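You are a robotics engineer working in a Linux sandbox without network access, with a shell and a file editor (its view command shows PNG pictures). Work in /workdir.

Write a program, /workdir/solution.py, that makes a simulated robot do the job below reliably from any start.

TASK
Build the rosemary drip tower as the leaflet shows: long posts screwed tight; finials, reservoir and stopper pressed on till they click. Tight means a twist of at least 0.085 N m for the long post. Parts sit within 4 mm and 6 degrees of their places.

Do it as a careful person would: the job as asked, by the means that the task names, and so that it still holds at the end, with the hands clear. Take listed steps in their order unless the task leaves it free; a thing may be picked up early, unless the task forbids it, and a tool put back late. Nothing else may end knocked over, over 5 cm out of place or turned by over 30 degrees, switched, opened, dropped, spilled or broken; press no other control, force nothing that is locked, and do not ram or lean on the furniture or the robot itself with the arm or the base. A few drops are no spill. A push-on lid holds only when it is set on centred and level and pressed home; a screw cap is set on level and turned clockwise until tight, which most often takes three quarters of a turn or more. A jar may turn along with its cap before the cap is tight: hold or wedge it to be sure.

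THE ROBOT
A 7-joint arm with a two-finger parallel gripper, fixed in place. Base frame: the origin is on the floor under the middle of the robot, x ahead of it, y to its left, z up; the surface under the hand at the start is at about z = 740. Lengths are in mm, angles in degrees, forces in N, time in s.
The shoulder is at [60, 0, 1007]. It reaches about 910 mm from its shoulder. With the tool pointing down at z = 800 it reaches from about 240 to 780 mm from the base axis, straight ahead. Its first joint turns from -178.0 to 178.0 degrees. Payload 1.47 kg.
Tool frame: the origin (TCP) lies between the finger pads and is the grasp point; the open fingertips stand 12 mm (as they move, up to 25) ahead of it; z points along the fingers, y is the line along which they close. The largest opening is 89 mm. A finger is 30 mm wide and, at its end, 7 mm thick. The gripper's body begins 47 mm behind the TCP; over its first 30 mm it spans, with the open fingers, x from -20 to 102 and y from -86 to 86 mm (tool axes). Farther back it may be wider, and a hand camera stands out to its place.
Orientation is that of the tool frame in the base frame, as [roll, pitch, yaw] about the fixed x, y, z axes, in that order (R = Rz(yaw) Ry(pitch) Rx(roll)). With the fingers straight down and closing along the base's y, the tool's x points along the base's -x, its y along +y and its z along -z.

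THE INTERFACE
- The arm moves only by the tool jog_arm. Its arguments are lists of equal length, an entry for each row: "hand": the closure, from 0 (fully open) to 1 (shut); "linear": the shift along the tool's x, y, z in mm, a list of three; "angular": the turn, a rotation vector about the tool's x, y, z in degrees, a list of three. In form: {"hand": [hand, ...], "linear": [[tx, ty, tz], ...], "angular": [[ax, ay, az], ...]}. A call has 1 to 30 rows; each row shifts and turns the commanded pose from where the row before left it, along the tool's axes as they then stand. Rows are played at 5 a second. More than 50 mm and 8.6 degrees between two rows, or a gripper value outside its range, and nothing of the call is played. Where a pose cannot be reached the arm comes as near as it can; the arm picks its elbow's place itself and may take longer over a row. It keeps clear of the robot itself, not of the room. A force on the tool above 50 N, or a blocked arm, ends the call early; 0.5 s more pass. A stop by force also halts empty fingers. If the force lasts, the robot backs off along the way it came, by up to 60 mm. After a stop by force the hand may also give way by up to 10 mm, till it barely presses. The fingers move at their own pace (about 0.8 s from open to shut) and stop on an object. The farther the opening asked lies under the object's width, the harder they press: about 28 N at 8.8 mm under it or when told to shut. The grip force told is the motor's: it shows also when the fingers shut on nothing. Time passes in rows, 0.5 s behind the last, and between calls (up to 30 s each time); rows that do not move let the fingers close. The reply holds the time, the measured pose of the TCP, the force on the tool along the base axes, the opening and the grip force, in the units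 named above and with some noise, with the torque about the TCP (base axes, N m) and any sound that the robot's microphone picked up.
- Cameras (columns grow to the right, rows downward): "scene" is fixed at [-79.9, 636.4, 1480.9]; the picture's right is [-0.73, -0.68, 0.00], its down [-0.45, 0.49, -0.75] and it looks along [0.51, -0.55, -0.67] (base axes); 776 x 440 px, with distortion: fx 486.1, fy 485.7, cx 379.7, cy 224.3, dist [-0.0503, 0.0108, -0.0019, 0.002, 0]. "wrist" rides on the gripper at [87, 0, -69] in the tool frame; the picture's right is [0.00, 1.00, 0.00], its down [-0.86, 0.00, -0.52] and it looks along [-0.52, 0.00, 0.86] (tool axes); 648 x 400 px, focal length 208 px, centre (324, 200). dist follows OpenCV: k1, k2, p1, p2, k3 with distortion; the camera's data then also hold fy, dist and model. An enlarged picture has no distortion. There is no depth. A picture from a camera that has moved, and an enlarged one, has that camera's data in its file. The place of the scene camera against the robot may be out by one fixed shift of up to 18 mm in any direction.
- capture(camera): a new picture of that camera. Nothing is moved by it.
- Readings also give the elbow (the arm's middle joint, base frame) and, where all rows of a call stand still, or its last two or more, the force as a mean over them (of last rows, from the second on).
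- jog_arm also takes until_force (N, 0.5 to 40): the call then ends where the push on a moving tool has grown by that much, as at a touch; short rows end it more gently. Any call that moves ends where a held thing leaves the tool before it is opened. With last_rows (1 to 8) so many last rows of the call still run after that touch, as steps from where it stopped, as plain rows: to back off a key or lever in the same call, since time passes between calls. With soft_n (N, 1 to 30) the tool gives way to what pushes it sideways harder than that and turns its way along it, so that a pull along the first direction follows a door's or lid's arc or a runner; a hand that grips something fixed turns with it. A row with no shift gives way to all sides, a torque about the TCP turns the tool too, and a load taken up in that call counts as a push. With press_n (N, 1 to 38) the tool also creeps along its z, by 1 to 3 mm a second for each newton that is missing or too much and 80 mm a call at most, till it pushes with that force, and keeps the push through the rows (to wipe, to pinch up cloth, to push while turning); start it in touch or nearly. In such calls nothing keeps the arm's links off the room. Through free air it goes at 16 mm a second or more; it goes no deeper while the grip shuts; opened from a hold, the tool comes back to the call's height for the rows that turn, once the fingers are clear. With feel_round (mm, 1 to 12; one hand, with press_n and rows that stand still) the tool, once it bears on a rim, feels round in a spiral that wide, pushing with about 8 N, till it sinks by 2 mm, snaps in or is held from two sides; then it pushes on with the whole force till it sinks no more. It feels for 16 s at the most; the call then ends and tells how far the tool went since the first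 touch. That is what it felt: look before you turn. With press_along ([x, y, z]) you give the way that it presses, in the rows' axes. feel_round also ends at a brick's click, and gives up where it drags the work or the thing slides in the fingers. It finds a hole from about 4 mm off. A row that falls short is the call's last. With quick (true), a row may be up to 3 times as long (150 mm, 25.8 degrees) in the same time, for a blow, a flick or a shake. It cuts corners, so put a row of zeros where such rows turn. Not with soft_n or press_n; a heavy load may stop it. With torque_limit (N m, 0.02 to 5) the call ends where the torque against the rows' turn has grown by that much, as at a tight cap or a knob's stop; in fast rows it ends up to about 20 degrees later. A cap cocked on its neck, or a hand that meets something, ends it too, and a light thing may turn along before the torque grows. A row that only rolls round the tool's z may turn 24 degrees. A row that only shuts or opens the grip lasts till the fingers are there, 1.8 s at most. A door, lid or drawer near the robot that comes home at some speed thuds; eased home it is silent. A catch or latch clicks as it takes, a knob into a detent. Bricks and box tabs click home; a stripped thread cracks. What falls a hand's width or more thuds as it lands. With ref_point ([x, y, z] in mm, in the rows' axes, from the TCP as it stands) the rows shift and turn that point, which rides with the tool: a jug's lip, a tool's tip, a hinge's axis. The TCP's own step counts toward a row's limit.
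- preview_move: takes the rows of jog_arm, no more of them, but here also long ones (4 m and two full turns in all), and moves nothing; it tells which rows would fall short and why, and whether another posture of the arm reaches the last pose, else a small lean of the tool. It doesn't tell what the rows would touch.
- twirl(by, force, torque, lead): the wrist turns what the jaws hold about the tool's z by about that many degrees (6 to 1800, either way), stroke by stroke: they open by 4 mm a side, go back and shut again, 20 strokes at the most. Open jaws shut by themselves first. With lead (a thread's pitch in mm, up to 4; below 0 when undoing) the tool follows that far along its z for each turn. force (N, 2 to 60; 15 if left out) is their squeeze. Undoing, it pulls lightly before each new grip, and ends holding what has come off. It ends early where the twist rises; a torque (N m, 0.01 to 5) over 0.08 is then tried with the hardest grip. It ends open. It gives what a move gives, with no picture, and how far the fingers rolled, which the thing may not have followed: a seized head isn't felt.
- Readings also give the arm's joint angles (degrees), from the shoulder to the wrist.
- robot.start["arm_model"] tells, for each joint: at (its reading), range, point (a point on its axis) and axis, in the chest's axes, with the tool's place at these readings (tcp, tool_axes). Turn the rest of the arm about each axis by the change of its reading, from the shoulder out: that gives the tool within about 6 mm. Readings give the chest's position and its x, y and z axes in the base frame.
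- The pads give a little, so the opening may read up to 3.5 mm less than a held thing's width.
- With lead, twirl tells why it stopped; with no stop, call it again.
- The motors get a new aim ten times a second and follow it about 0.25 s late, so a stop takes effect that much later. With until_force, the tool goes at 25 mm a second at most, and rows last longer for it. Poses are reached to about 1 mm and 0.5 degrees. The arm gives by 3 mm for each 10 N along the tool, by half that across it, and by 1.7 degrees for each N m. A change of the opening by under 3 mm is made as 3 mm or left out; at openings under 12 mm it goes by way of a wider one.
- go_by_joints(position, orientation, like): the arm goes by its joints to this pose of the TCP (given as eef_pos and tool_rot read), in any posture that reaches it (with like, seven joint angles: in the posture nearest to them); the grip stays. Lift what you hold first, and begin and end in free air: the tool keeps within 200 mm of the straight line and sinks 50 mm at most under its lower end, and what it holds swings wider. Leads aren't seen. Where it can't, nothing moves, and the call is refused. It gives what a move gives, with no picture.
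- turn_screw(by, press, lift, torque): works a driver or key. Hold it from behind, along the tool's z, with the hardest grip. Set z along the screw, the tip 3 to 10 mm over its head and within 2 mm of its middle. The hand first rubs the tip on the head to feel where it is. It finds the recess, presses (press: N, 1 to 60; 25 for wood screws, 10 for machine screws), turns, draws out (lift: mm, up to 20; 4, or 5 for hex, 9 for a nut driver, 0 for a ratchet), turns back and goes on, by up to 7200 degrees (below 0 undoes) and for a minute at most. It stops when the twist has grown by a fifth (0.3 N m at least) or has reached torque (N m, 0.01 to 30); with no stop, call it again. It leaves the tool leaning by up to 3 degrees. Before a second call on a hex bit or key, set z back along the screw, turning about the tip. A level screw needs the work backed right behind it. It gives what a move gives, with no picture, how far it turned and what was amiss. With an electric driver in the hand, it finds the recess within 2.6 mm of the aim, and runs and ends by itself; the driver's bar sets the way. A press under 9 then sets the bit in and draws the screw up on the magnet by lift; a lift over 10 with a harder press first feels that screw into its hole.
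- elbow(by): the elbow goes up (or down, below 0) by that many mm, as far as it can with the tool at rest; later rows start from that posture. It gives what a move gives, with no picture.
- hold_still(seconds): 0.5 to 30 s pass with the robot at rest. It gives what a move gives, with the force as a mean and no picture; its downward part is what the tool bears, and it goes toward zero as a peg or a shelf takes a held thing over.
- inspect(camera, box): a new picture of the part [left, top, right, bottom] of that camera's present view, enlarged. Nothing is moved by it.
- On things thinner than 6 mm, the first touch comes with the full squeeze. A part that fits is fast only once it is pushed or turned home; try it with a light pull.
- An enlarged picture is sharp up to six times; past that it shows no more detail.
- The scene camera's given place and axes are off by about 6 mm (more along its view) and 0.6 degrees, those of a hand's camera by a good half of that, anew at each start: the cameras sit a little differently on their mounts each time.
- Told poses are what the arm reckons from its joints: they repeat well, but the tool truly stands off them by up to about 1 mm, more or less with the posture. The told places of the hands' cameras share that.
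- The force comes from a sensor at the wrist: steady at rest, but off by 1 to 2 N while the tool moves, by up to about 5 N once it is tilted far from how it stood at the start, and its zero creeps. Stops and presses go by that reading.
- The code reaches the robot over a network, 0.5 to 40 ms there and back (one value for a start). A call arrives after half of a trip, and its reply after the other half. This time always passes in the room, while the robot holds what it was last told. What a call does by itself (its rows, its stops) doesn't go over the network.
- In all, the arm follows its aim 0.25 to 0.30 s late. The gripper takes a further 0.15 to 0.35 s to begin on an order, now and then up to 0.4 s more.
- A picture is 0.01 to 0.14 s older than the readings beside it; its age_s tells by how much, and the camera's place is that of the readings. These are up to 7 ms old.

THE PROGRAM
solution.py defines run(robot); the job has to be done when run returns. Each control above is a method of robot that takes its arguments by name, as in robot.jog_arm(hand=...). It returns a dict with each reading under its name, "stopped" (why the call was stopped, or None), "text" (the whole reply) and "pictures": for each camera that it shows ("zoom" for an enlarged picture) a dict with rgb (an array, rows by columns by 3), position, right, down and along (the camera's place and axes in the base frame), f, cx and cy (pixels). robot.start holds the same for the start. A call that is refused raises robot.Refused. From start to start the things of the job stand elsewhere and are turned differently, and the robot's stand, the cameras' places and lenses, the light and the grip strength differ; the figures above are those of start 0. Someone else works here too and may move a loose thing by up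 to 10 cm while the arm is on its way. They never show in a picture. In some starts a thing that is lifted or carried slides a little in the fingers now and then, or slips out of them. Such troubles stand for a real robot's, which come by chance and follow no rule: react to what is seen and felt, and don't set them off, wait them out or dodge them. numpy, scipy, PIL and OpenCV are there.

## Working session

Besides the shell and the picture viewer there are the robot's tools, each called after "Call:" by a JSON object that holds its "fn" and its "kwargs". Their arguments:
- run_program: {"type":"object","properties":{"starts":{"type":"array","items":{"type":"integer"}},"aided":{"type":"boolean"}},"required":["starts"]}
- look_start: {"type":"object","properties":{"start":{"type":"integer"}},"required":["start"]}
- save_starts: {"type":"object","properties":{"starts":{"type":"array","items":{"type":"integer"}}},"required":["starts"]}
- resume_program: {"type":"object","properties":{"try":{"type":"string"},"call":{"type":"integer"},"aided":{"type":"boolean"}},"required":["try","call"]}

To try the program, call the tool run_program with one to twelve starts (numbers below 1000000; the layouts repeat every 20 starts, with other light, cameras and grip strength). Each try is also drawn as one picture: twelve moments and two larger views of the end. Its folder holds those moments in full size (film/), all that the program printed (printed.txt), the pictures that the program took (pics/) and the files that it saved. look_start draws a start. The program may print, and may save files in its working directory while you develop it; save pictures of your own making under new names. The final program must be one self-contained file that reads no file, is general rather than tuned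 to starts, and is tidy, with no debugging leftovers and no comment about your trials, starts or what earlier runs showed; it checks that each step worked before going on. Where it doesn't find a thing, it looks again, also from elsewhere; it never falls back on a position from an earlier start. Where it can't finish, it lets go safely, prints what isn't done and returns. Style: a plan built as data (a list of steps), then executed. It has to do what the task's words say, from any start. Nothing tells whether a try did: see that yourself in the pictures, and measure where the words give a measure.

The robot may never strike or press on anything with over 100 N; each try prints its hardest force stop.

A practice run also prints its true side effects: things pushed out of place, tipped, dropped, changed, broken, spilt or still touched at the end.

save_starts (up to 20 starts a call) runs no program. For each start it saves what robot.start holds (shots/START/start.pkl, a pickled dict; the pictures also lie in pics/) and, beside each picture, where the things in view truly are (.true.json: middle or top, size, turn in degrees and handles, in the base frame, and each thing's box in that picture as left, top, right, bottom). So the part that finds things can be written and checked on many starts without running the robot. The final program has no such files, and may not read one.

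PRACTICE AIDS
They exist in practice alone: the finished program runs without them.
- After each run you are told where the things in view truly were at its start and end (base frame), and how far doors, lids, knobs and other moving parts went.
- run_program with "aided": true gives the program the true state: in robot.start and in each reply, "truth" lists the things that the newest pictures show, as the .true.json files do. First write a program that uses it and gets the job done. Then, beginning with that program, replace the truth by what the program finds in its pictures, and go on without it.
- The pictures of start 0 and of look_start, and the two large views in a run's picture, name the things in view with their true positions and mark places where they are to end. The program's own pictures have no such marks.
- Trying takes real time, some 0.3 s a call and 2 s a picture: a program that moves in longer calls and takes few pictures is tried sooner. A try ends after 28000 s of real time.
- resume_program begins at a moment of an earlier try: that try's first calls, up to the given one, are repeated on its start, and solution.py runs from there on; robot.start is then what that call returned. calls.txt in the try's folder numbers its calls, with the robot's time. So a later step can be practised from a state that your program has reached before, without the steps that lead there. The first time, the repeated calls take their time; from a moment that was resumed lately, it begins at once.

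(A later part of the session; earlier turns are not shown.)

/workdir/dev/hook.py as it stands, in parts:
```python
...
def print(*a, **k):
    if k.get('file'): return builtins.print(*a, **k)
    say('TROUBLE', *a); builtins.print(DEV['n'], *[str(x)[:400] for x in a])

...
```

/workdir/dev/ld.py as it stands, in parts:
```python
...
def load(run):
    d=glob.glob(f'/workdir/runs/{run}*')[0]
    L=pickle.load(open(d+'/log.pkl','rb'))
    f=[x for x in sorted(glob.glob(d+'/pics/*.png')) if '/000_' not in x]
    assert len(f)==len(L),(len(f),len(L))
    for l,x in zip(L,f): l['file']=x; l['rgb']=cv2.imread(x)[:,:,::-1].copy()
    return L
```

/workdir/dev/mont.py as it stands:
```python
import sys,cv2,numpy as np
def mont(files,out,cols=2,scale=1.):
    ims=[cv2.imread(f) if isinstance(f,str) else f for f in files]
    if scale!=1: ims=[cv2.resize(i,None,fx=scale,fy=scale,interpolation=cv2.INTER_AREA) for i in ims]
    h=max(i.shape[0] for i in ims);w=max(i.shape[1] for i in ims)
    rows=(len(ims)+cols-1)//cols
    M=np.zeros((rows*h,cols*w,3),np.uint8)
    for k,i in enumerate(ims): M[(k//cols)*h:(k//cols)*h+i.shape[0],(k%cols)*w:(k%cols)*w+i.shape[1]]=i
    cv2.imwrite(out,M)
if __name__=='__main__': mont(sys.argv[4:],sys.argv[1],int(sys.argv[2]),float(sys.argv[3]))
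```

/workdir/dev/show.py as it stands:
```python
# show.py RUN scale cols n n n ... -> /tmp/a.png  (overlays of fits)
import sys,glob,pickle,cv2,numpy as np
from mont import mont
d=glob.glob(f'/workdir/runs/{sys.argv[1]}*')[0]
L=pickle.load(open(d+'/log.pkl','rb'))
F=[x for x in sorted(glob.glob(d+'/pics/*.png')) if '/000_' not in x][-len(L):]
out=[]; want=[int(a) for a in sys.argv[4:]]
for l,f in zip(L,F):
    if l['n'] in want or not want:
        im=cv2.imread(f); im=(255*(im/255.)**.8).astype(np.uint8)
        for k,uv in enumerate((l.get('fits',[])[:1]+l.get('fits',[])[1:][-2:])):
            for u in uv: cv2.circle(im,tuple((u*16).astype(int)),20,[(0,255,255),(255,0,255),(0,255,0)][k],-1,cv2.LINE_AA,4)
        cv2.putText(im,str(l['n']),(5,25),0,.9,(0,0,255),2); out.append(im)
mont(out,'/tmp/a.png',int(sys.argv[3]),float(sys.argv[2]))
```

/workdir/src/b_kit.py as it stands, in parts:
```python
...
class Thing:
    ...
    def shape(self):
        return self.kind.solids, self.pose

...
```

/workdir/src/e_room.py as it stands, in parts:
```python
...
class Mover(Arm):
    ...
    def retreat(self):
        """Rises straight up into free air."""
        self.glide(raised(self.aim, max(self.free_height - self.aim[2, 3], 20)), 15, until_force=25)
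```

Call:
{"fn": "run_program", "kwargs": {"starts": [0,1,2,4,5,6]}}

```text
start 0: the program ran to its end; ended at 1181 s after 625 calls; force stops 0; side effects: none; picture: runs/023_start0/film.png
truly, at the start (base frame, mm): tower base middle [478.0, 42.0, 757.0], turned -88.0 degrees; short post middle [494.0, 400.0, 791.0], turned -87.0 degrees; short post middle [497.0, 345.0, 791.0], turned -87.0 degrees; short post middle [500.0, 291.0, 791.0], turned -87.0 degrees; ring shelf middle [559.0, -161.0, 745.0], turned -22.0 degrees; ring shelf middle [631.0, -360.0, 745.0], turned 144.0 degrees; drip dish middle [368.0, 205.0, 747.0], turned -61.0 degrees; small carafe middle [719.0, 346.0, 773.0], turned 22.0 degrees; infusion cup middle [344.0, 444.0, 770.0], turned -35.0 degrees; steel filter middle [308.0, 108.0, 766.0], turned -40.0 degrees; rosemary pod middle [489.0, 220.0, 769.0], turned 42.0 degrees; spreader lid middle [332.0, -50.0, 748.0], turned -42.0 degrees; drip valve middle [437.0, -354.0, 761.0], turned -74.0 degrees; long post middle [548.0, 403.0, 810.0], turned -87.0 degrees; finial middle [657.0, 386.0, 751.0], turned 86.0 degrees; long post middle [551.0, 348.0, 810.0], turned -87.0 degrees
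truly, at the end (base frame, mm): tower base middle [477.0, 43.0, 757.0], turned -87.0 degrees; short post middle [494.0, 400.0, 791.0], turned -87.0 degrees; short post middle [497.0, 345.0, 791.0], turned -87.0 degrees; short post middle [500.0, 291.0, 791.0], turned -87.0 degrees; ring shelf middle [476.0, 44.0, 873.0], turned 33.0 degrees; ring shelf middle [631.0, -360.0, 745.0], turned 144.0 degrees; drip dish middle [476.0, 44.0, 766.0], turned -88.0 degrees; small carafe middle [476.0, 45.0, 796.0], turned -66.0 degrees; infusion cup middle [482.0, 44.0, 896.0], turned -94.0 degrees; steel filter middle [308.0, 108.0, 766.0], turned -40.0 degrees; rosemary pod middle [489.0, 220.0, 769.0], turned 42.0 degrees; spreader lid middle [332.0, -50.0, 748.0], turned -42.0 degrees; drip valve middle [437.0, -354.0, 761.0], turned -74.0 degrees; long post middle [531.0, 46.0, 828.0], turned -124.0 degrees; finial middle [657.0, 386.0, 751.0], turned 86.0 degrees; long post middle [452.0, -5.0, 828.0], turned -122.0 degrees
169 infusion cup: the infusion cup doesn't show in its place
218 infusion cup: no infusion cup can be found
266 infusion cup: no infusion cup can be found
314 infusion cup: no infusion cup can be found
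362 infusion cup: no infusion cup can be found
411 infusion cup: no infusion cup can be found
459 infusion cup: no infusion cup can be found
507 infusion cup: no infusion cup can be found
555 infusion cup: no infusion cup can be found
603 infusion cup: no infusion cup can be found
603 FAILED infusion cup

start 1: the program ran to its end; ended at 1036 s after 585 calls; force stops 0; side effects: none; picture: runs/023_start1/film.png
truly, at the start (base frame, mm): tower base middle [447.0, 407.0, 757.0], turned -33.0 degrees; short post middle [278.0, 596.0, 791.0], turned -16.0 degrees; short post middle [331.0, 582.0, 791.0], turned -16.0 degrees; short post middle [384.0, 567.0, 791.0], turned -16.0 degrees; ring shelf middle [583.0, 264.0, 745.0], turned -36.0 degrees; ring shelf middle [847.0, 222.0, 745.0], turned -127.0 degrees; drip dish middle [182.0, 461.0, 747.0], turned -46.0 degrees; small carafe middle [290.0, 471.0, 773.0], turned -5.0 degrees; infusion cup middle [314.0, 260.0, 770.0], turned 136.0 degrees; steel filter middle [283.0, 341.0, 766.0], turned -134.0 degrees; rosemary pod middle [580.0, 3.0, 769.0], turned -144.0 degrees; spreader lid middle [697.0, 162.0, 748.0], turned 80.0 degrees; long post middle [292.0, 648.0, 810.0], turned -16.0 degrees; finial middle [631.0, 385.0, 751.0], turned -73.0 degrees; long post middle [345.0, 634.0, 810.0], turned -16.0 degrees; finial middle [253.0, 418.0, 751.0], turned 49.0 degrees
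truly, at the end (base frame, mm): tower base middle [447.0, 407.0, 757.0], turned -33.0 degrees; short post middle [278.0, 596.0, 791.0], turned -16.0 degrees; short post middle [331.0, 582.0, 791.0], turned -16.0 degrees; short post middle [384.0, 567.0, 791.0], turned -16.0 degrees; ring shelf middle [447.0, 407.0, 873.0], turned -33.0 degrees; ring shelf middle [847.0, 222.0, 745.0], turned -127.0 degrees; drip dish middle [447.0, 408.0, 766.0], turned 57.0 degrees; small carafe middle [446.0, 408.0, 796.0], turned -67.0 degrees; infusion cup middle [443.0, 402.0, 896.0], turned 138.0 degrees; steel filter middle [283.0, 341.0, 766.0], turned -134.0 degrees; rosemary pod middle [580.0, 3.0, 769.0], turned -144.0 degrees; spreader lid middle [697.0, 162.0, 748.0], turned 80.0 degrees; drip valve middle [558.0, 90.0, 761.0], turned 32.0 degrees; long post middle [394.0, 410.0, 828.0], turned 2.0 degrees; finial middle [631.0, 385.0, 751.0], turned -73.0 degrees; long post middle [472.0, 359.0, 828.0], turned -9.0 degrees
183 infusion cup: the infusion cup doesn't show in its place
229 infusion cup: no infusion cup can be found
273 infusion cup: no infusion cup can be found
317 infusion cup: no infusion cup can be found
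361 infusion cup: no infusion cup can be found
406 infusion cup: no infusion cup can be found
450 infusion cup: no infusion cup can be found
495 infusion cup: no infusion cup can be found
539 infusion cup: no infusion cup can be found
583 infusion cup: no infusion cup can be found
583 FAILED infusion cup

start 2: the program ran to its end; ended at 825 s after 417 calls; force stops 0; side effects: none; picture: runs/023_start2/film.png
truly, at the start (base frame, mm): tower base middle [375.0, 432.0, 757.0], turned 131.0 degrees; short post middle [176.0, 637.0, 791.0], turned -35.0 degrees; short post middle [221.0, 606.0, 791.0], turned -35.0 degrees; short post middle [267.0, 575.0, 791.0], turned -35.0 degrees; ring shelf middle [511.0, 303.0, 745.0], turned -42.0 degrees; ring shelf middle [724.0, 248.0, 745.0], turned -142.0 degrees; drip dish middle [-51.0, 642.0, 747.0], turned 106.0 degrees; small carafe middle [230.0, 255.0, 773.0], turned -47.0 degrees; infusion cup middle [47.0, 573.0, 770.0], turned -170.0 degrees; steel filter middle [141.0, 497.0, 766.0], turned -100.0 degrees; rosemary pod middle [244.0, 348.0, 769.0], turned -163.0 degrees; spreader lid middle [294.0, 300.0, 748.0], turned 60.0 degrees; drip valve middle [460.0, 95.0, 761.0], turned -146.0 degrees; long post middle [207.0, 682.0, 810.0], turned -35.0 degrees; finial middle [133.0, 391.0, 751.0], turned 171.0 degrees; long post middle [252.0, 651.0, 810.0], turned -35.0 degrees
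truly, at the end (base frame, mm): tower base middle [375.0, 432.0, 757.0], turned 130.0 degrees; short post middle [176.0, 638.0, 791.0], turned -35.0 degrees; short post middle [221.0, 606.0, 791.0], turned -35.0 degrees; short post middle [267.0, 575.0, 791.0], turned -35.0 degrees; ring shelf middle [376.0, 433.0, 873.0], turned 10.0 degrees; ring shelf middle [724.0, 248.0, 745.0], turned -142.0 degrees; drip dish middle [374.0, 432.0, 766.0], turned 103.0 degrees; small carafe middle [373.0, 432.0, 796.0], turned -5.0 degrees; infusion cup middle [375.0, 433.0, 874.0], turned 156.0 degrees; steel filter middle [375.0, 433.0, 888.0], turned -119.0 degrees; rosemary pod middle [374.0, 432.0, 895.0], turned 178.0 degrees; spreader lid middle [294.0, 300.0, 748.0], turned 60.0 degrees; drip valve middle [460.0, 95.0, 761.0], turned -146.0 degrees; long post middle [426.0, 414.0, 828.0], turned -46.0 degrees; finial middle [133.0, 391.0, 751.0], turned 171.0 degrees; long post middle [334.0, 397.0, 827.0], turned -69.0 degrees
84 long post 3: the long post slipped from the fingers
414 FAILED rosemary pod

start 4: the program ran to its end; ended at 1270 s after 689 calls; force stops 0; side effects: none; picture: runs/023_start4/film.png
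truly, at the start (base frame, mm): tower base middle [516.0, -17.0, 757.0], turned -85.0 degrees; short post middle [452.0, 254.0, 791.0], turned -75.0 degrees; short post middle [466.0, 201.0, 791.0], turned -75.0 degrees; short post middle [479.0, 148.0, 791.0], turned -75.0 degrees; ring shelf middle [546.0, -231.0, 745.0], turned 105.0 degrees; ring shelf middle [598.0, -423.0, 745.0], turned -76.0 degrees; drip dish middle [363.0, 111.0, 747.0], turned 178.0 degrees; small carafe middle [257.0, 112.0, 773.0], turned 120.0 degrees; infusion cup middle [305.0, 212.0, 770.0], turned 149.0 degrees; steel filter middle [478.0, 367.0, 766.0], turned -33.0 degrees; rosemary pod middle [312.0, -301.0, 769.0], turned 127.0 degrees; spreader lid middle [391.0, -502.0, 748.0], turned 88.0 degrees; drip valve middle [413.0, -361.0, 761.0], turned 168.0 degrees; long post middle [504.0, 268.0, 810.0], turned -75.0 degrees; finial middle [546.0, 389.0, 751.0], turned 147.0 degrees; long post middle [518.0, 214.0, 810.0], turned -75.0 degrees
truly, at the end (base frame, mm): tower base middle [516.0, -17.0, 757.0], turned -85.0 degrees; short post middle [493.0, -66.0, 923.0], turned -72.0 degrees; short post middle [485.0, 27.0, 923.0], turned -161.0 degrees; ring shelf middle [515.0, -17.0, 873.0], turned 155.0 degrees; ring shelf middle [516.0, -18.0, 953.0], turned -85.0 degrees; drip dish middle [515.0, -17.0, 766.0], turned -57.0 degrees; small carafe middle [515.0, -17.0, 796.0], turned 95.0 degrees; infusion cup middle [515.0, -17.0, 874.0], turned 109.0 degrees; steel filter middle [514.0, -17.0, 888.0], turned -73.0 degrees; drip valve middle [515.0, -18.0, 968.0], turned -141.0 degrees; long post middle [569.0, -13.0, 827.0], turned -99.0 degrees; finial middle [570.0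, -13.0, 969.0], turned 93.0 degrees; long post middle [493.0, -66.0, 828.0], turned -124.0 degrees; finial middle [485.0, 27.0, 969.0], turned -109.0 degrees; long post middle [485.0, 27.0, 828.0], turned -115.0 degrees; finial middle [493.0, -66.0, 969.0], turned 100.0 degrees
133 lower shelf: the ring shelf isn't where it was
568 drip valve: the drip valve slipped from the fingers

start 5: the program ran to its end; ended at 1236 s after 617 calls; force stops 0; side effects: none; picture: runs/023_start5/film.png
truly, at the start (base frame, mm): tower base middle [467.0, 145.0, 757.0], turned -124.0 degrees; short post middle [524.0, 415.0, 791.0], turned -85.0 degrees; short post middle [528.0, 360.0, 791.0], turned -85.0 degrees; short post middle [532.0, 305.0, 791.0], turned -85.0 degrees; ring shelf middle [481.0, -148.0, 745.0], turned -96.0 degrees; ring shelf middle [583.0, -356.0, 745.0], turned 142.0 degrees; drip dish middle [499.0, 588.0, 747.0], turned -134.0 degrees; small carafe middle [426.0, 389.0, 773.0], turned -65.0 degrees; infusion cup middle [379.0, 601.0, 770.0], turned 73.0 degrees; steel filter middle [292.0, 267.0, 766.0], turned -32.0 degrees; rosemary pod middle [308.0, 70.0, 769.0], turned -3.0 degrees; spreader lid middle [436.0, -330.0, 748.0], turned -143.0 degrees; drip valve middle [327.0, -229.0, 761.0], turned -106.0 degrees; long post middle [577.0, 419.0, 810.0], turned -85.0 degrees; finial middle [343.0, 378.0, 751.0], turned 57.0 degrees; long post middle [582.0, 364.0, 810.0], turned -85.0 degrees
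truly, at the end (base frame, mm): tower base middle [467.0, 147.0, 757.0], turned -123.0 degrees; short post middle [470.0, 201.0, 923.0], turned -74.0 degrees; short post middle [418.0, 123.0, 923.0], turned -119.0 degrees; ring shelf middle [466.0, 147.0, 873.0], turned -3.0 degrees; ring shelf middle [466.0, 148.0, 953.0], turned -124.0 degrees; drip dish middle [466.0, 147.0, 766.0], turned 102.0 degrees; small carafe middle [464.0, 147.0, 796.0], turned -83.0 degrees; infusion cup middle [465.0, 147.0, 874.0], turned 39.0 degrees; steel filter middle [464.0, 147.0, 888.0], turned -50.0 degrees; drip valve middle [466.0, 148.0, 968.0], turned -35.0 degrees; long post middle [470.0, 201.0, 828.0], turned -99.0 degrees; finial middle [418.0, 123.0, 969.0], turned 10.0 degrees; finial middle [470.0, 201.0, 969.0], turned 155.0 degrees; long post middle [419.0, 123.0, 828.0], turned -100.0 degrees; finial middle [512.0, 118.0, 969.0], turned 83.0 degrees; amber reservoir middle [466.0, 148.0, 1016.0], turned -9.0 degrees
347 finial 1: the finial doesn't go in
410 finial 2: the finial doesn't show in the hand

start 6: the program ran to its end; ended at 1163 s after 581 calls; force stops 0; side effects: none; picture: runs/023_start6/film.png
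truly, at the start (base frame, mm): tower base middle [423.0, 427.0, 757.0], turned 41.0 degrees; short post middle [158.0, 667.0, 791.0], turned -28.0 degrees; short post middle [206.0, 641.0, 791.0], turned -28.0 degrees; short post middle [255.0, 615.0, 791.0], turned -28.0 degrees; ring shelf middle [584.0, 306.0, 745.0], turned -62.0 degrees; ring shelf middle [801.0, 180.0, 745.0], turned 58.0 degrees; drip dish middle [275.0, 516.0, 747.0], turned 23.0 degrees; small carafe middle [58.0, 481.0, 773.0], turned 55.0 degrees; infusion cup middle [148.0, 546.0, 770.0], turned 106.0 degrees; steel filter middle [227.0, 364.0, 766.0], turned 158.0 degrees; rosemary pod middle [598.0, 92.0, 769.0], turned -68.0 degrees; spreader lid middle [421.0, 87.0, 748.0], turned 84.0 degrees; drip valve middle [340.0, 295.0, 761.0], turned 2.0 degrees; long post middle [183.0, 715.0, 810.0], turned -28.0 degrees; finial middle [170.0, 447.0, 751.0], turned 74.0 degrees; long post middle [232.0, 689.0, 810.0], turned -28.0 degrees
truly, at the end (base frame, mm): tower base middle [422.0, 426.0, 757.0], turned 41.0 degrees; short post middle [405.0, 375.0, 923.0], turned -79.0 degrees; short post middle [387.0, 467.0, 923.0], turned -33.0 degrees; ring shelf middle [422.0, 426.0, 873.0], turned -79.0 degrees; ring shelf middle [423.0, 425.0, 953.0], turned 41.0 degrees; drip dish middle [423.0, 425.0, 766.0], turned 95.0 degrees; small carafe middle [422.0, 425.0, 796.0], turned 36.0 degrees; infusion cup middle [422.0, 425.0, 874.0], turned 88.0 degrees; steel filter middle [421.0, 425.0, 888.0], turned 155.0 degrees; spreader lid middle [421.0, 424.0, 922.0], turned 125.0 degrees; drip valve middle [422.0, 424.0, 968.0], turned 42.0 degrees; long post middle [475.0, 436.0, 828.0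], turned -59.0 degrees; finial middle [476.0, 436.0, 969.0], turned 55.0 degrees; long post middle [405.0, 375.0, 827.0], turned -77.0 degrees; finial middle [387.0, 467.0, 969.0], turned -36.0 degrees; long post middle [387.0, 467.0, 828.0], turned 8.0 degrees
323 upper shelf: the ring shelf doesn't go in
```

```bash
cd /workdir
cd dev; python3 brief.py 023_start0 100 | cut -c1-330; python3 brief.py 023_start1 150 | cut -c1-330;  python3 brief.py 023_start2 | cut -c1-520
```

```text
# 023_start0
113 drip dish: H.88 T.65 s-0.9 T.54 S.91 S.91
130 carafe: c1.3/10 P.74 H.93 T.70 s-0.7 T.58 S.78 S.76
148 lower shelf: c0.1/0 P.88 H.84 T.69 s0.2 T.66 S.85
..  c0.0/0 P.86 H.91 T.82 s29.4 T.75 S.24 S.21 !169 infusion cup: the infusion cup doesn't show in its place! !178 REFUSED go_by_joints it found no way there; nothing moved! !203 REFUSED go_by_joints it found no way there; nothing moved! !218 infusion cup: no infusion cup can be found! !226 REFUSED go_by_joints it found no way t
# 023_start1
161 lower shelf: H.88 T.60 s-0.4 T.60 S.86
..  c0.0/0 P.92 H.94 T.74 s29.7 T.69 S.18 S.22 !183 infusion cup: the infusion cup doesn't show in its place! !229 infusion cup: no infusion cup can be found! !273 infusion cup: no infusion cup can be found! !317 infusion cup: no infusion cup can be found! !361 infusion cup: no infusion cup can be found! !406 infusion cup: no in
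# 023_start2
46 prepared:
61 long post 1: c0.1/0 P.81 H.77 T.68 s3.9 tw1031* T.63 S.84
77 long post 2: c0.1/0 P.78 H.96 T.77 s4.0 tw1060 tw2* T.71 S.84 S.81
105 long post 3: c3.3/0 P.80 !84 long post 3: the long post slipped from the fingers! c3.7/0 P.83 H.94 T.74 s4.1 tw1051* T.67 S.77
123 drip dish: c3.8/5 P.88 H.80 T.69 s0.1 T.56 S.92
144 carafe: c0.6/10 P.95 H.95 T.73 s5.6 T.60 S.88 S.90
162 lower shelf: c0.1/0 P.91 H.88 T.62 s0.2 T.66 S.88
192 infusion cup: c0.0/0 P.93 H.93 !172 LOAD True [ 0.4  0.3  1.5 -0.1 -0.  -0. ]! T.82 s0.9 T.77 S.91 S.91 s0.5 T.75 S.92
210 steel filter: c0.0/0 P.83 H.92 T.86 s0.7 T.73 S.91 S.91
..  c0.1/0 P.79 H.86 T.82 s1.9 T.76 S.80 S.82 s1.5 T.79 S.85 S.87 s1.6 T.81 S.82 S.83 s1.7 T.83 S.76 S.78 s1.6 T.79 S.77 S.79 s1.5 T.82 S.79 S.78 s1.4 T.82 S.83 S.84 s1.4 T.82 S.78 S.80 s1.5 T.77 S.80 S.80 s1.5 T.81 S.74 S.74 !414 FAILED rosemary pod!
```

```bash
cd /workdir/dev; f(){ awk -v a=$2 -v b=$3 '{n=substr($0,2,3)+0} n>=a&&n<=b' ../runs/$1*/dev.txt | sed 's/^\[\(...\)[^]]*\]/\1/; s/jog_arm//; s/until_force/uf/' | cut -c1-${4:-130}; }; declare -f f > fn.sh; f 023_start0 158 169; echo; f 023_start2 79 90; echo; f 023_start2 220 243
```

```text
158    fit fit found 0.91 shift [ 0.44 -0.24 -0.06] turn [0.01 0.07 0.  ]
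158    fit locate_tower found 0.82 shift [-0.15 -0.04 -0.12] turn [ 0.    0.   -0.22]
159    1  [475.4, 43.6, 978.2] F [-0.1, 0.1, -0.8] w 49.2   
160    6 {'uf': 6.0} [475.0, 43.5, 948.4] F [-0.3, 0.6, -0.5] w 49.2   
161    30 {'uf': 6.0} [476.4, 43.3, 940.0] F [1.9, 0.1, 0.4] w 49.2 stopped in row 11: the force on the tool changed by as much as
161 short 29.4
162    3  [475.8, 43.6, 940.3] F [3.8, -0.4, 5.6] w 49.2   
163    2  [476.1, 43.4, 940.1] F [5.2, -1.5, 7.6] w 49.2   
164    2  [475.5, 43.6, 940.4] F [6.6, -2.5, 9.0] w 49.2   
165    2  [475.3, 43.6, 940.4] F [7.4, -1.8, 11.7] w 49.2   
166    4  [474.1, 43.8, 941.2] F [3.4, -0.1, 0.6] w 49.2   
167    1  [472.8, 44.8, 940.5] F [-0.2, 0.4, 0.3] w 57.6   
168    5  [472.8, 44.4, 1010.6] F [-0.7, 0.6, 0.3] w 57.6   
169    fit locate_tower found 0.75 shift [ 0.24  0.33 -0.18] turn [ 0.    0.   -0.24]
169    fit check_seat found 0.24 shift [ 0.16 -0.04  0.89] turn [0.02 0.16 0.  ]
169    fit check_seat found 0.21 shift [-0.03 -0.02  0.35] turn [0.01 0.68 0.  ]
169 TROUBLE infusion cup: the infusion cup doesn't show in its place

 79   go_by_joints 0  [205.3, 682.1, 925.7] F [-0.8, -0.1, -0.3] w 30.0   [77 56  2 39 -2 85  3]
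 80    fit fit_loose found 0.80 shift [ 0.05  0.25 -0.04] turn [0. 0. 0.]
 81    1  [206.0, 682.4, 910.7] F [-1.0, -0.2, -0.3] w 30.0   
 82    14 {'uf': 8} [205.8, 682.1, 842.3] F [-0.9, -0.3, -0.1] w 30.0   
 83    1  [206.0, 682.1, 842.4] F [-0.5, -0.4, 0.1] w 15.5   
 84    6  [205.8, 682.4, 925.6] F [-0.7, 0.2, -2.0] w 7.6   
 84 TROUBLE long post 3: the long post slipped from the fingers
 85    2 {'uf': 25} [205.9, 682.5, 945.5] F [-0.6, -0.3, -2.2] w 7.6   
 86    1  [205.4, 682.5, 945.4] F [-0.9, -0.2, 0.0] w 88.4   
 87   go_by_joints 0  [189.7, 610.0, 977.6] F [-0.8, -0.7, -0.2] w 88.4   [76 17  2 99 -1 47  1]
 89   go_by_joints 0  [134.9, 659.9, 977.4] F [-0.4, -0.2, -0.1] w 88.4   [ 89  35   0  69 -17  71  76]
 90 plan long post ('cost 3.7 lean 0', array([ 0.  ,  0.  , 97.09]))

220   go_by_joints 0  [373.7, 432.1, 1010.6] F [-0.6, 0.2, -0.5] w 32.3   [53 11  1 96  0 73 -2]
221    fit fit found 0.86 shift [0.29 0.02 0.28] turn [ 0.05 -0.12  0.  ]
221    fit locate_tower found 0.82 shift [-0.17 -0.34 -0.11] turn [0.   0.   0.02]
222    1  [373.1, 431.3, 1007.7] F [-0.7, 0.1, -0.3] w 32.3   
223    4 {'uf': 6.0} [373.6, 431.4, 992.8] F [-0.4, -0.2, -0.4] w 32.3   
224    30 {'uf': 6.0} [373.2, 432.0, 941.4] F [-0.6, 0.3, 0.3] w 32.3 stopped in row 30: the force on the tool changed by as much 
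224 short 1.9
225    3  [373.2, 431.7, 941.3] F [-0.8, 0.8, 4.3] w 32.3   
226    2  [373.3, 431.8, 941.3] F [-1.8, -0.8, 8.9] w 32.3   
227    2  [373.3, 432.0, 941.3] F [-1.1, -1.4, 9.7] w 32.3   
228    2  [373.3, 432.2, 941.3] F [-1.8, -2.6, 12.7] w 32.3   
229    4  [373.5, 431.6, 941.2] F [0.0, 1.2, 0.1] w 32.3   
230    1  [373.4, 431.6, 941.2] F [-0.4, 0.3, -0.2] w 41.2   
231    5  [373.4, 430.8, 1011.9] F [-0.5, -0.2, 0.2] w 41.2   
232    fit locate_tower found 0.76 shift [ 0.4   0.52 -0.19] turn [ 0.    0.   -0.02]
232    fit check_seat found 0.80 shift [-0.37 -0.26  1.67] turn [ 0.15 -0.17  0.  ]
232    fit check_seat found 0.82 shift [-0.21 -0.09  0.37] turn [ 0.05 -0.16 -0.  ]
233   go_by_joints 0  [373.4, 432.5, 973.9] F [-0.5, -0.1, 0.0] w 41.2   [ 51  12   3 101   0  67  -6]
234    1  [373.4, 432.5, 974.0] F [-0.5, -0.1, 0.0] w 0.0   
235    1  [373.7, 432.3, 962.3] F [-0.6, -0.1, -0.2] w 0.0   
236    2 {'uf': 6.0} [373.6, 432.1, 955.3] F [-0.4, -0.1, 0.1] w 0.0   
237    13 {'uf': 6.0} [373.7, 432.0, 948.5] F [-0.8, 0.0, 0.2] w 0.0 stopped in row 12: the force on the tool changed by as much a
237 short 1.5
238    3  [373.9, 432.4, 948.4] F [-1.9, -1.4, 6.4] w 0.0   
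239    3  [373.9, 432.5, 948.4] F [-0.8, -1.4, 9.9] w 0.0   
240    3  [373.7, 432.7, 948.5] F [-1.8, -1.9, 15.5] w 0.0   
241    3  [374.0, 432.7, 948.5] F [-2.0, -3.5, 19.8] w 0.0   
242    3  [373.8, 432.7, 948.4] F [-2.2, -3.8, 25.1] w 0.0   
243    3  [373.9, 432.8, 948.4] F [-2.7, -3.9, 28.7] w 0.0   
```

```bash
cd /workdir/dev; python3 show.py 023_start0 0.6 2 158 169; cp /tmp/a.png /tmp/b.png; python3 show.py 023_start1 0.6 2 171 172 173 183; python3 -c "
import cv2,numpy as np
a,b=cv2.imread('/tmp/b.png'),cv2.imread('/tmp/a.png'); w=max(a.shape[1],b.shape[1])
cv2.imwrite('/tmp/a.png',np.vstack([np.pad(x,((0,0),(0,w-x.shape[1]),(0,0))) for x in (a,b)]))"
```

```text
(no output)
```

View /tmp/a.png

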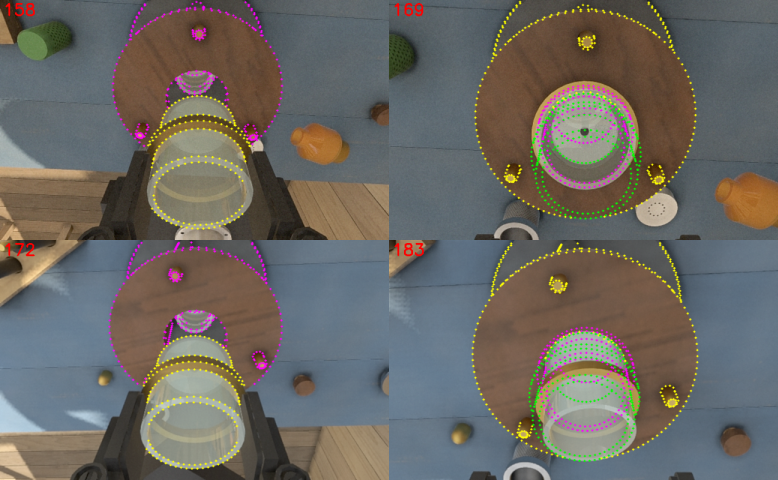

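```bash
cd /workdir/dev; . ./fn.sh; f 023_start1 172 180 110; echo; f 023_start5 342 347 150; echo; f 023_start6 318 323 150; echo; f 023_start4 565 572 110; python3 brief.py 023_start4 | cut -c1-250 | sed -n '3,30p' | grep -E "shelf|valve|reserv|carafe|pod|lid"; python3 brief.py 023_start5 300 | cut -c1-300;
```

```text
172    fit fit found 0.94 shift [-0.5  -0.34  0.03] turn [ 0.05 -0.05  0.  ]
172    fit locate_tower found 0.74 shift [ 0.25  0.15 -0.22] turn [ 0.    0.   -0.21]
173    1  [447.5, 407.7, 977.7] F [-0.9, 0.5, -1.2] w 49.1   
174    6 {'uf': 6.0} [447.0, 407.2, 948.2] F [-0.9, 0.3, -1.1] w 49.1   
175    30 {'uf': 6.0} [447.3, 407.4, 940.2] F [-0.7, 0.1, 0.1] w 49.1 stopped in row 10: the force on the tool
175 short 29.7
176    3  [447.7, 407.7, 940.3] F [-3.2, -0.8, 5.1] w 49.1   
177    2  [447.5, 407.5, 940.2] F [-2.5, -1.4, 6.9] w 49.1   
178    2  [447.1, 406.9, 939.8] F [-2.7, -1.4, 9.0] w 49.1   
179    2  [447.2, 407.0, 939.8] F [-4.9, -2.5, 11.7] w 49.1   
180    3  [447.3, 407.3, 940.0] F [-0.8, 0.5, 0.5] w 49.1   

342   go_by_joints 0  [417.3, 124.2, 1031.6] F [-0.5, 0.8, 0.6] w 17.9   [ 19 -19   0 126   0  74   7]
343    fit fit found 0.61 shift [ 0.19  0.03 -0.06] turn [ 0. -0. -0.]
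343    fit fit found 0.64 shift [-0.06 -0.01 -0.06] turn [-0.    0.02  0.  ]
343    fit fit found 0.71 shift [-0.12 -0.07  0.08] turn [ 0.   -0.02 -0.01]
343    fit fit found 0.74 shift [-0.21 -0.06  0.01] turn [-0.    0.02 -0.  ]
343    fit fit found 0.65 shift [-0.14 -0.05  0.01] turn [-0.    0.01 -0.  ]
343 LOAD True [ 3.3  0.  -2.8  0.  -0.   0. ]
343    fit locate_tower found 0.76 shift [ 0.02  0.45 -0.29] turn [ 0.    0.   -0.03]
344    1  [414.8, 123.3, 1025.9] F [-0.5, 0.7, 0.5] w 17.9   
345    6 {'uf': 6.0} [414.4, 123.4, 997.6] F [-0.5, 0.7, 0.7] w 17.9   
346    19 {'uf': 6.0} [415.1, 123.0, 996.6] F [-0.7, 0.7, 1.4] w 17.9 stopped in row 8: the force on the tool changed by as much as was asked; th  
346 short 13.1
347    6 {'press_n': 10, 'feel_round': 4, 'press_along': [-0.0034906514152237326, 1.2246063538223773e-16, 0.9999939076577903]} [414.7, 122.9, 996.5] F
347 TROUBLE finial 1: the finial doesn't go in

318   go_by_joints 0  [394.0, 458.9, 1017.5] F [0.7, -0.1, 0.1] w 46.8   [55 10  0 99 -2 61 14]
319    fit fit found 0.88 shift [2.59 2.52 0.29] turn [-0.1   0.36  0.24]
319 LOAD True [ 3.6 -0.2  0.4  0.2 -0.3 -0.2]
319    fit locate_tower found 0.82 shift [-0.07 -0.56  0.02] turn [0.   0.   0.01]
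320    1  [390.9, 456.0, 1013.7] F [0.5, -0.2, 0.1] w 46.8   
321    4 {'uf': 6.0} [390.7, 456.3, 999.1] F [0.4, -0.1, 0.4] w 46.8   
322    29 {'uf': 6.0} [390.7, 456.0, 995.2] F [0.4, -0.3, 1.7] w 46.8 stopped in row 10: the force on the tool changed by as much as was asked; t  
322 short 20.4
323    6 {'press_n': 10, 'feel_round': 4, 'press_along': [-0.18051914525056004, -0.0017166551878989439, 0.9835699727487482]} [390.5, 455.8, 995.2] F [
323 TROUBLE upper shelf: the ring shelf doesn't go in

565    1  [412.7, -361.3, 818.0] F [-1.8, 0.6, -0.2] w 40.9   
566    7 {'uf': 8} [412.8, -361.2, 783.2] F [-1.1, 1.0, 0.2] w 40.9   
567    1  [412.8, -361.2, 783.3] F [-1.2, 0.7, 0.3] w 24.1   
568    4  [413.2, -361.8, 833.2] F [-0.9, 0.8, 0.1] w 0.0 stopped in row 4: the held thing left the tool; the 
568 TROUBLE drip valve: the drip valve slipped from the fingers
569    2 {'uf': 25} [412.8, -361.2, 853.6] F [-1.3, 0.8, 0.2] w 0.0   
570    1  [413.1, -361.5, 853.4] F [-1.1, 0.7, 0.3] w 88.8   
571   go_by_joints 0  [360.9, -309.2, 978.7] F [0.1, 0.2, -0.1] w 88.8   [-44 -19  -1 140   0  42   0]
129 carafe: c2.7/17 P.94 H.91 T.70 s-0.4 T.57 S.83
170 lower shelf: c0.1/0 P.08 !133 lower shelf: the ring shelf isn't where it was! c0.1/0 P.88 H.75(-0.8 0.6 -2.7|0 0 -0) !151 LOAD True [-0.7 -0.7  2.7  0.5 -0.4  0.1]! T.62 s22.1 T.55 S.89 S.13 s-0.4 T.61 S.87 S.86
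328 rosemary pod: c0.1/0 P.78 H.81 T.78 s2.3 T.75 S.73 S.77 s1.3 T.72 S.65 S.71 s1.2 T.70 S.64 S.72 s1.1 T.74 S.66 S.69 s1.0 T.74 S.66 S.76 s1.0 T.72 S.63 S.72 s0.9 T.79 S.64 S.73
359 spreader lid: c0.0/0 P.96 H.81 T.77 s1.1 T.76 S.90 S.90 s0.1 T.79 S.88 S.88
450 upper shelf: c0.2/0 P.88 H.81 T.59 s-0.0 T.68 S.82
592 drip valve: c0.0/0 P.84 <568 [-0.9, 0.8, 0.1]topped in row 4: the held thing left the tool; the commanded pose is now t> !568 drip valve: the drip valve slipped from the fingers! c0.0/0 P.84 H.74 T.77 s0.4 T.75 S.80
650 reservoir: c23.5/55 c17.4/65 P.79 H.69 !602 REFUSED go_by_joints it found no way there; nothing moved! H.66 s-0.4 c0.0/0 P.75 H.78 T.80 s1.1 T.74 S.80 S.81 s0.9 snap18 T.75 S.81 S.81
# 023_start5
312 short post 3: H.64 !303 LOAD True [-2.5  0.6  4.9 -0.2  1.9 -0.1]! T.73 H.73 T.70 s-4.4 T.65 S.67 S.62
332 upper shelf: c0.1/0 P.85 H.80 T.64 s0.0 T.70 S.83
399 finial 1: c1.6/0 P.62 H.61 !343 LOAD True [ 3.3  0.  -2.8  0.  -0.   0. ]! T.76 s13.1 <347 [-0.7, 0.2, 9.0]{'the tool went since the first touch': [-0.8, -0.3, -0.1]}> !347 finial 1: the finial doesn't go in! H.74 H.75 s1.3 c1.6/0 P.61 H.87 T.72 s1.7 T.72 S.59 S.74 s0.5 snap21 T.74 S.82 S.61
462 finial 2: c1.6/0 P.74 H.35 !410 LOAD False [ 0.  0.  0. -0.  0. -0.]! !410 finial 2: the finial doesn't show in the hand! H.47 H.78 s0.3 c1.6/0 P.63 H.65 T.62 s1.6 T.61 S.64 S.61 s0.2 snap20 T.66 S.65 S.63
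498 finial 3: c1.6/0 P.61 H.73 T.71 s1.8 T.66 S.53 S.49 s0.1 snap23 T.67 S.53
518 drip valve: c0.1/0 P.81 H.75 T.67 s0.5 T.65 S.77
578 reservoir: c22.5/55 c17.0/55 P.76 H.64 !529 REFUSED go_by_joints it found no way there; nothing moved! H.63 s0.3 c0.0/0 P.78 H.82 T.76 s1.2 T.67 S.81 S.82 s0.9 snap21 T.69 S.84 S.85
613 stopper: c0.0/0 P.75 H.71 T.78 s1.0 T.75 S.85 S.86 s-1.3 snap19 T.75 S.92 S.91
.. 
```

```bash
cd /workdir/dev; python3 - <<'E'
import pickle,glob
for r,ns in (('023_start5',(347,)),('023_start6',(323,)),('023_start2',(84,)),('023_start4',(568,))):
    for n,name,kw,t in pickle.load(open(glob.glob(f'/workdir/runs/{r}*')[0]+'/texts.pkl','rb')):
        if n in ns: print(r,n,' | '.join(l for l in t.split('\n') if not l.startswith(('chest','joint','elbow','clock')))[:520])
E
python3 show.py 023_start5 0.6 3 343 410 411 412; cp /tmp/a.png /tmp/b.png; python3 show.py 023_start6 0.6 3 319;  cp /tmp/a.png /tmp/c.png; python3 show.py 023_start4 0.6 3 572 573 574;  python3 -c "
import cv2,numpy as np
a,b,c=[cv2.imread(f'/tmp/{x}.png') for x in 'abc']
cv2.imwrite('/tmp/a.png',np.vstack([b[:240,:1164],np.hstack([c[:240,:388],a[:240,:776]])]))"
```

```text
023_start5 347 eef_pos: [414.7, 122.9, 996.5] | tool_rot: [-180.0, -0.5, 10.7] | force: [-0.7, 0.2, 9.0] | mean force: [-0.71, 0.6, 8.62] | torque: [-0.14, -0.1, -0.01] | grip_width: 17.9 | grasp_force: 27.9 | the tool went since the first touch: [-0.8, -0.3, -0.1]
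023_start6 323 eef_pos: [390.5, 455.8, 995.2] | tool_rot: [179.8, -10.9, 40.4] | force: [0.3, -0.1, 8.8] | mean force: [0.37, -0.14, 8.21] | torque: [-0.14, 0.13, 0.04] | grip_width: 46.8 | grasp_force: 27.7 | the tool went since the first touch: [-0.5, -0.5, -0.1]
023_start2 84 eef_pos: [205.8, 682.4, 925.6] | tool_rot: [-179.9, 0.0, 75.1] | force: [-0.7, 0.2, -2.0] | torque: [-0.02, -0.11, -0.01] | grip_width: 7.6 | grasp_force: 28.0
023_start4 568 eef_pos: [413.2, -361.8, 833.2] | tool_rot: [179.9, 0.2, -44.8] | force: [-0.9, 0.8, 0.1] | torque: [-0.15, -0.13, -0.02] | grip_width: 0.0 | grasp_force: 18.0 | stopped in row 4: the held thing left the tool; the commanded pose is now the measured one
```

View /tmp/a.png

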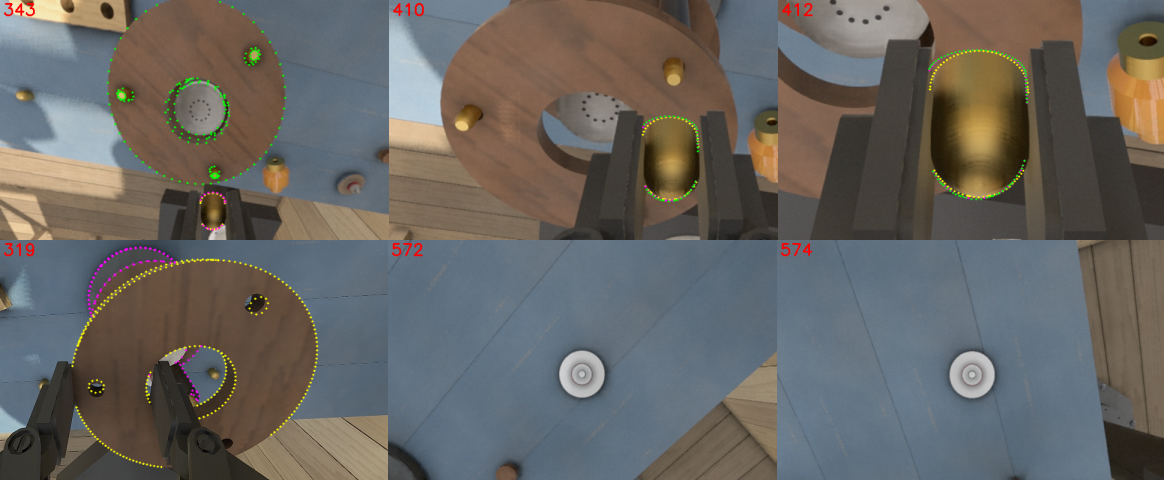

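```bash
cd /workdir/dev; . ./fn.sh; python3 brief.py 023 | python3 -c "
import sys,re,collections
D=collections.defaultdict(list)
for l in sys.stdin:
    m=re.match(r'\d+ ([a-z ]+?)( \d)?:',l)
    if m: D[m[1]].append('/'.join(re.findall(r' s(-?\d+\.\d)',l)[:3]))
for k,v in D.items(): print(k,' '.join(v))
"; f 018_start3 170 180 110 | grep -v fit; f 023_start4 152 160 110 | grep -v fit; grep -h LOAD ../runs/023*/dev.txt | cut -c1-90
```

```text
prepared      
long post 3.6 3.4 3.8 3.9 12.4 3.8/4.4 3.9 4.0 4.1 4.1 3.6 3.7 -1.7/0.7/-3.2 3.6 3.8 4.2 4.0/4.2 4.2/4.3
drip dish -0.9 -0.2 0.1 -0.4 -0.5 0.1
carafe -0.7 -1.3 5.6 -0.4 -0.7 -0.3
lower shelf 0.2 -0.4 0.2 22.1/-0.4 0.3 0.5
infusion cup 0.9/0.5 0.4 0.6 0.6
steel filter 0.7 0.1 0.3 0.6
rosemary pod 2.3/1.3/1.2 1.1/0.9 1.6/1.1
spreader lid 1.1/0.1 0.5 0.6
short post 10.6/-0.4 9.5 0.1 -4.3 -0.2 -4.4 0.2 0.3 0.0
upper shelf -0.0 0.0 20.4/0.5/0.3
finial 1.8/0.5 0.9/0.6 2.3/0.4 13.1/1.3/1.7 0.3/1.6/0.2 1.8/0.1 1.1/0.2 1.5/0.2 1.5/0.4
drip valve 0.4 0.5 0.1
reservoir -0.4/1.1/0.9 0.3/1.2/0.9 0.5/1.5/1.3
stopper 1.5/-1.2 1.0/-1.3 2.1/-1.1
170   go_by_joints 0  [76.0, 634.7, 910.5] F [-0.5, 0.0, -0.5] w 48.6   [86 35  3 77 -2 68  0]
171   go_by_joints 0  [302.3, 301.4, 988.5] F [-0.5, 0.2, -0.3] w 48.6   [ 52 -17  -1 131   0  66  -5]
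173    1  [302.3, 302.9, 986.0] F [-0.5, 0.0, -0.3] w 48.6   
174    3 {'uf': 6.0} [302.5, 303.1, 974.4] F [-0.4, 0.1, -0.4] w 48.6   
175    30 {'uf': 6.0} [303.1, 303.4, 960.8] F [-0.6, 0.2, 0.5] w 48.6 stopped in row 12: the force on the tool
175 short 32.3
176    25 {'uf': 40.0} [302.8, 302.2, 929.4] F [-0.5, 1.0, 9.7] w 48.6   
177    3  [301.7, 300.4, 929.1] F [-0.6, 1.2, 0.5] w 48.6   
178    1  [301.7, 300.4, 929.0] F [-0.3, 0.1, 0.2] w 56.6   
179    5  [301.7, 300.1, 989.5] F [-0.4, 0.0, 0.0] w 56.6   
180 === STATE steel filter
180 plan rosemary pod None
180 plan rosemary pod ('cost 0.0 lean 0', array([ 0.  ,  0.  , 73.09]))
152    1  [511.8, 26.6, 938.1] F [-0.3, 0.8, -0.8] w 47.2   
153    4 {'uf': 6.0} [511.8, 26.8, 923.5] F [-0.3, 0.9, -0.7] w 47.2   
154    30 {'uf': 6.0} [511.8, 26.2, 917.1] F [-1.2, 0.7, 0.1] w 47.2 stopped in row 10: the force on the tool 
154 short 22.1
155    3  [511.8, 26.2, 917.0] F [-3.5, 0.5, 5.6] w 47.2   
156    2  [511.7, 26.1, 917.0] F [-5.4, 0.3, 9.4] w 47.2   
157    2  [511.7, 26.2, 916.9] F [-8.0, -0.7, 11.8] w 47.2   
158    3  [511.6, 26.3, 917.1] F [-1.0, 0.9, 0.9] w 47.2   
159    1  [511.6, 26.3, 917.1] F [-0.3, 0.9, 0.1] w 55.1   
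160    4  [511.6, 26.8, 963.5] F [-0.2, 0.9, 0.1] w 55.1   
[172  505.3    50] LOAD True [ 0.4  0.3  1.5 -0.1 -0.  -0. ]
[151  504.9    52] LOAD True [-0.7 -0.7  2.7  0.5 -0.4  0.1]
[370  801.4    68] LOAD True [-2.1 -0.2  3.3  0.1  1.9  0. ]
[402  846.3    71] LOAD True [-2.6 -0.3  4.1  0.1  2.   0. ]
[ 55  102.5    37] LOAD True [-2.6  0.6  5.6 -0.2  1.8 -0. ]
[144  498.5    46] LOAD True [ 1.6  0.5 -0.2 -0.1  0.1 -0. ]
[249  665.9    56] LOAD True [ 1.6  0.2 -0.2 -0.  -0.4 -0. ]
[267  691.3    58] LOAD True [-2.5  0.2  4.8 -0.1  2.1 -0. ]
[303  746.4    61] LOAD True [-2.5  0.6  4.9 -0.2  1.9 -0.1]
[343  809.3    67] LOAD True [ 3.3  0.  -2.8  0.  -0.   0. ]
[410  919.9    74] LOAD False [ 0.  0.  0. -0.  0. -0.]
[319  746.8    65] LOAD True [ 3.6 -0.2  0.4  0.2 -0.3 -0.2]
```

```bash
cd /workdir/dev; python3 - <<'E'
import pickle,glob,re,numpy as np
np.set_printoptions(precision=1,suppress=True)
def rd(t,k): return np.array(eval(re.search(r'^'+k+r': (.*)$',t,re.M)[1]))
for r,n0,depth in (('023_start0',160,67),('023_start1',174,67),('023_start4',153,25)):
    T={n:t for n,name,kw,t in pickle.load(open(glob.glob(f'/workdir/runs/{r}*')[0]+'/texts.pkl','rb'))}
    F0,M0=rd(T[n0],'force'),rd(T[n0],'torque')
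    print(r,'yaw',rd(T[n0],'tool_rot'))
    for n in range(n0+2,n0+5):
        F,M=rd(T[n],'force')-F0,(rd(T[n],'torque')-M0)*1000
        z=-depth   # M = p x F
        px=(z*F[0]-M[1])/F[2]; py=(M[0]+z*F[1])/F[2]
        print('  ',F,M,'contact',np.array([px,py]))
E
python3 show.py 023_start5 0.6 3 55 267 303; cp /tmp/a.png /tmp/b.png; python3 show.py 023_start4 0.6 3 370 402 151;  python3 -c "
import cv2,numpy as np
cv2.imwrite('/tmp/a.png',np.vstack([cv2.imread(f'/tmp/{x}.png') for x in 'ba']))"; . ./fn.sh; f 023_start5 55 55;  f 023_start4 370 370
```

```text
023_start0 yaw [-179.7    0.     3.2]
   [ 4.1 -1.   6.1] [  50. -140.   10.] contact [-22.1  19.2]
   [ 5.5 -2.1  8.1] [-40. -80.  40.] contact [-35.6  12.4]
   [ 6.9 -3.1  9.5] [ -20. -230.    0.] contact [-24.5  19.8]
023_start1 yaw [-179.8    0.    42.4]
   [-2.3 -1.1  6.2] [20. 60.  0.] contact [15.2 15.1]
   [-1.6 -1.7  8. ] [140.  30.  10.] contact [ 9.7 31.7]
   [-1.8 -1.7 10.1] [170.  60.   0.] contact [ 6.  28.1]
023_start4 yaw [179.3  -0.4   4.7]
   [-3.2 -0.4  6.3] [-90.  80. 230.] contact [  0.  -12.7]
   [-5.1 -0.6 10.1] [-100.  230.  270.] contact [-10.1  -8.4]
   [-7.7 -1.6 12.5] [-180.  250.  300.] contact [ -4.6 -11.2]
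 55    fit fit found 0.50 shift [ 0.34 -0.26 -0.12] turn [-0.19  0.05 -0.  ]
 55    fit fit found 0.49 shift [ 0.09 -0.33  0.34] turn [ 0.05 -0.32 -0.03]
 55    fit fit found 0.58 shift [ 0.09 -0.49  0.11] turn [-0.17 -0.09  0.02]
 55    fit fit found 0.63 shift [ 0.04 -0.59  0.05] turn [-0.23  0.04  0.  ]
 55    fit fit found 0.51 shift [ 0.16 -0.36 -0.  ] turn [-0.17  0.03 -0.  ]
 55    fit fit found 0.69 shift [-0.12 -0.72 -0.1 ] turn [-0.31  0.1   0.04]
 55 LOAD True [-2.6  0.6  5.6 -0.2  1.8 -0. ]
 55    fit locate_tower found 0.60 shift [ 0.24  0.34 -0.09] turn [0.   0.   0.02]
370    fit fit found 0.63 shift [-0.07  0.22  0.02] turn [0.05 0.02 0.  ]
370    fit fit found 0.62 shift [-0.22  0.17  0.17] turn [-0.06 -0.09 -0.01]
370    fit fit found 0.64 shift [-0.16  0.23  0.02] turn [0.09 0.07 0.  ]
370    fit fit found 0.81 shift [-0.05  0.35  0.14] turn [ 0.09  0.02 -0.02]
370    fit fit found 0.72 shift [-0.08  0.46  0.12] turn [ 0.15  0.03 -0.05]
370 LOAD True [-2.1 -0.2  3.3  0.1  1.9  0. ]
370    fit locate_tower found 0.79 shift [-0.25  0.2  -0.07] turn [0.   0.   0.22]
```

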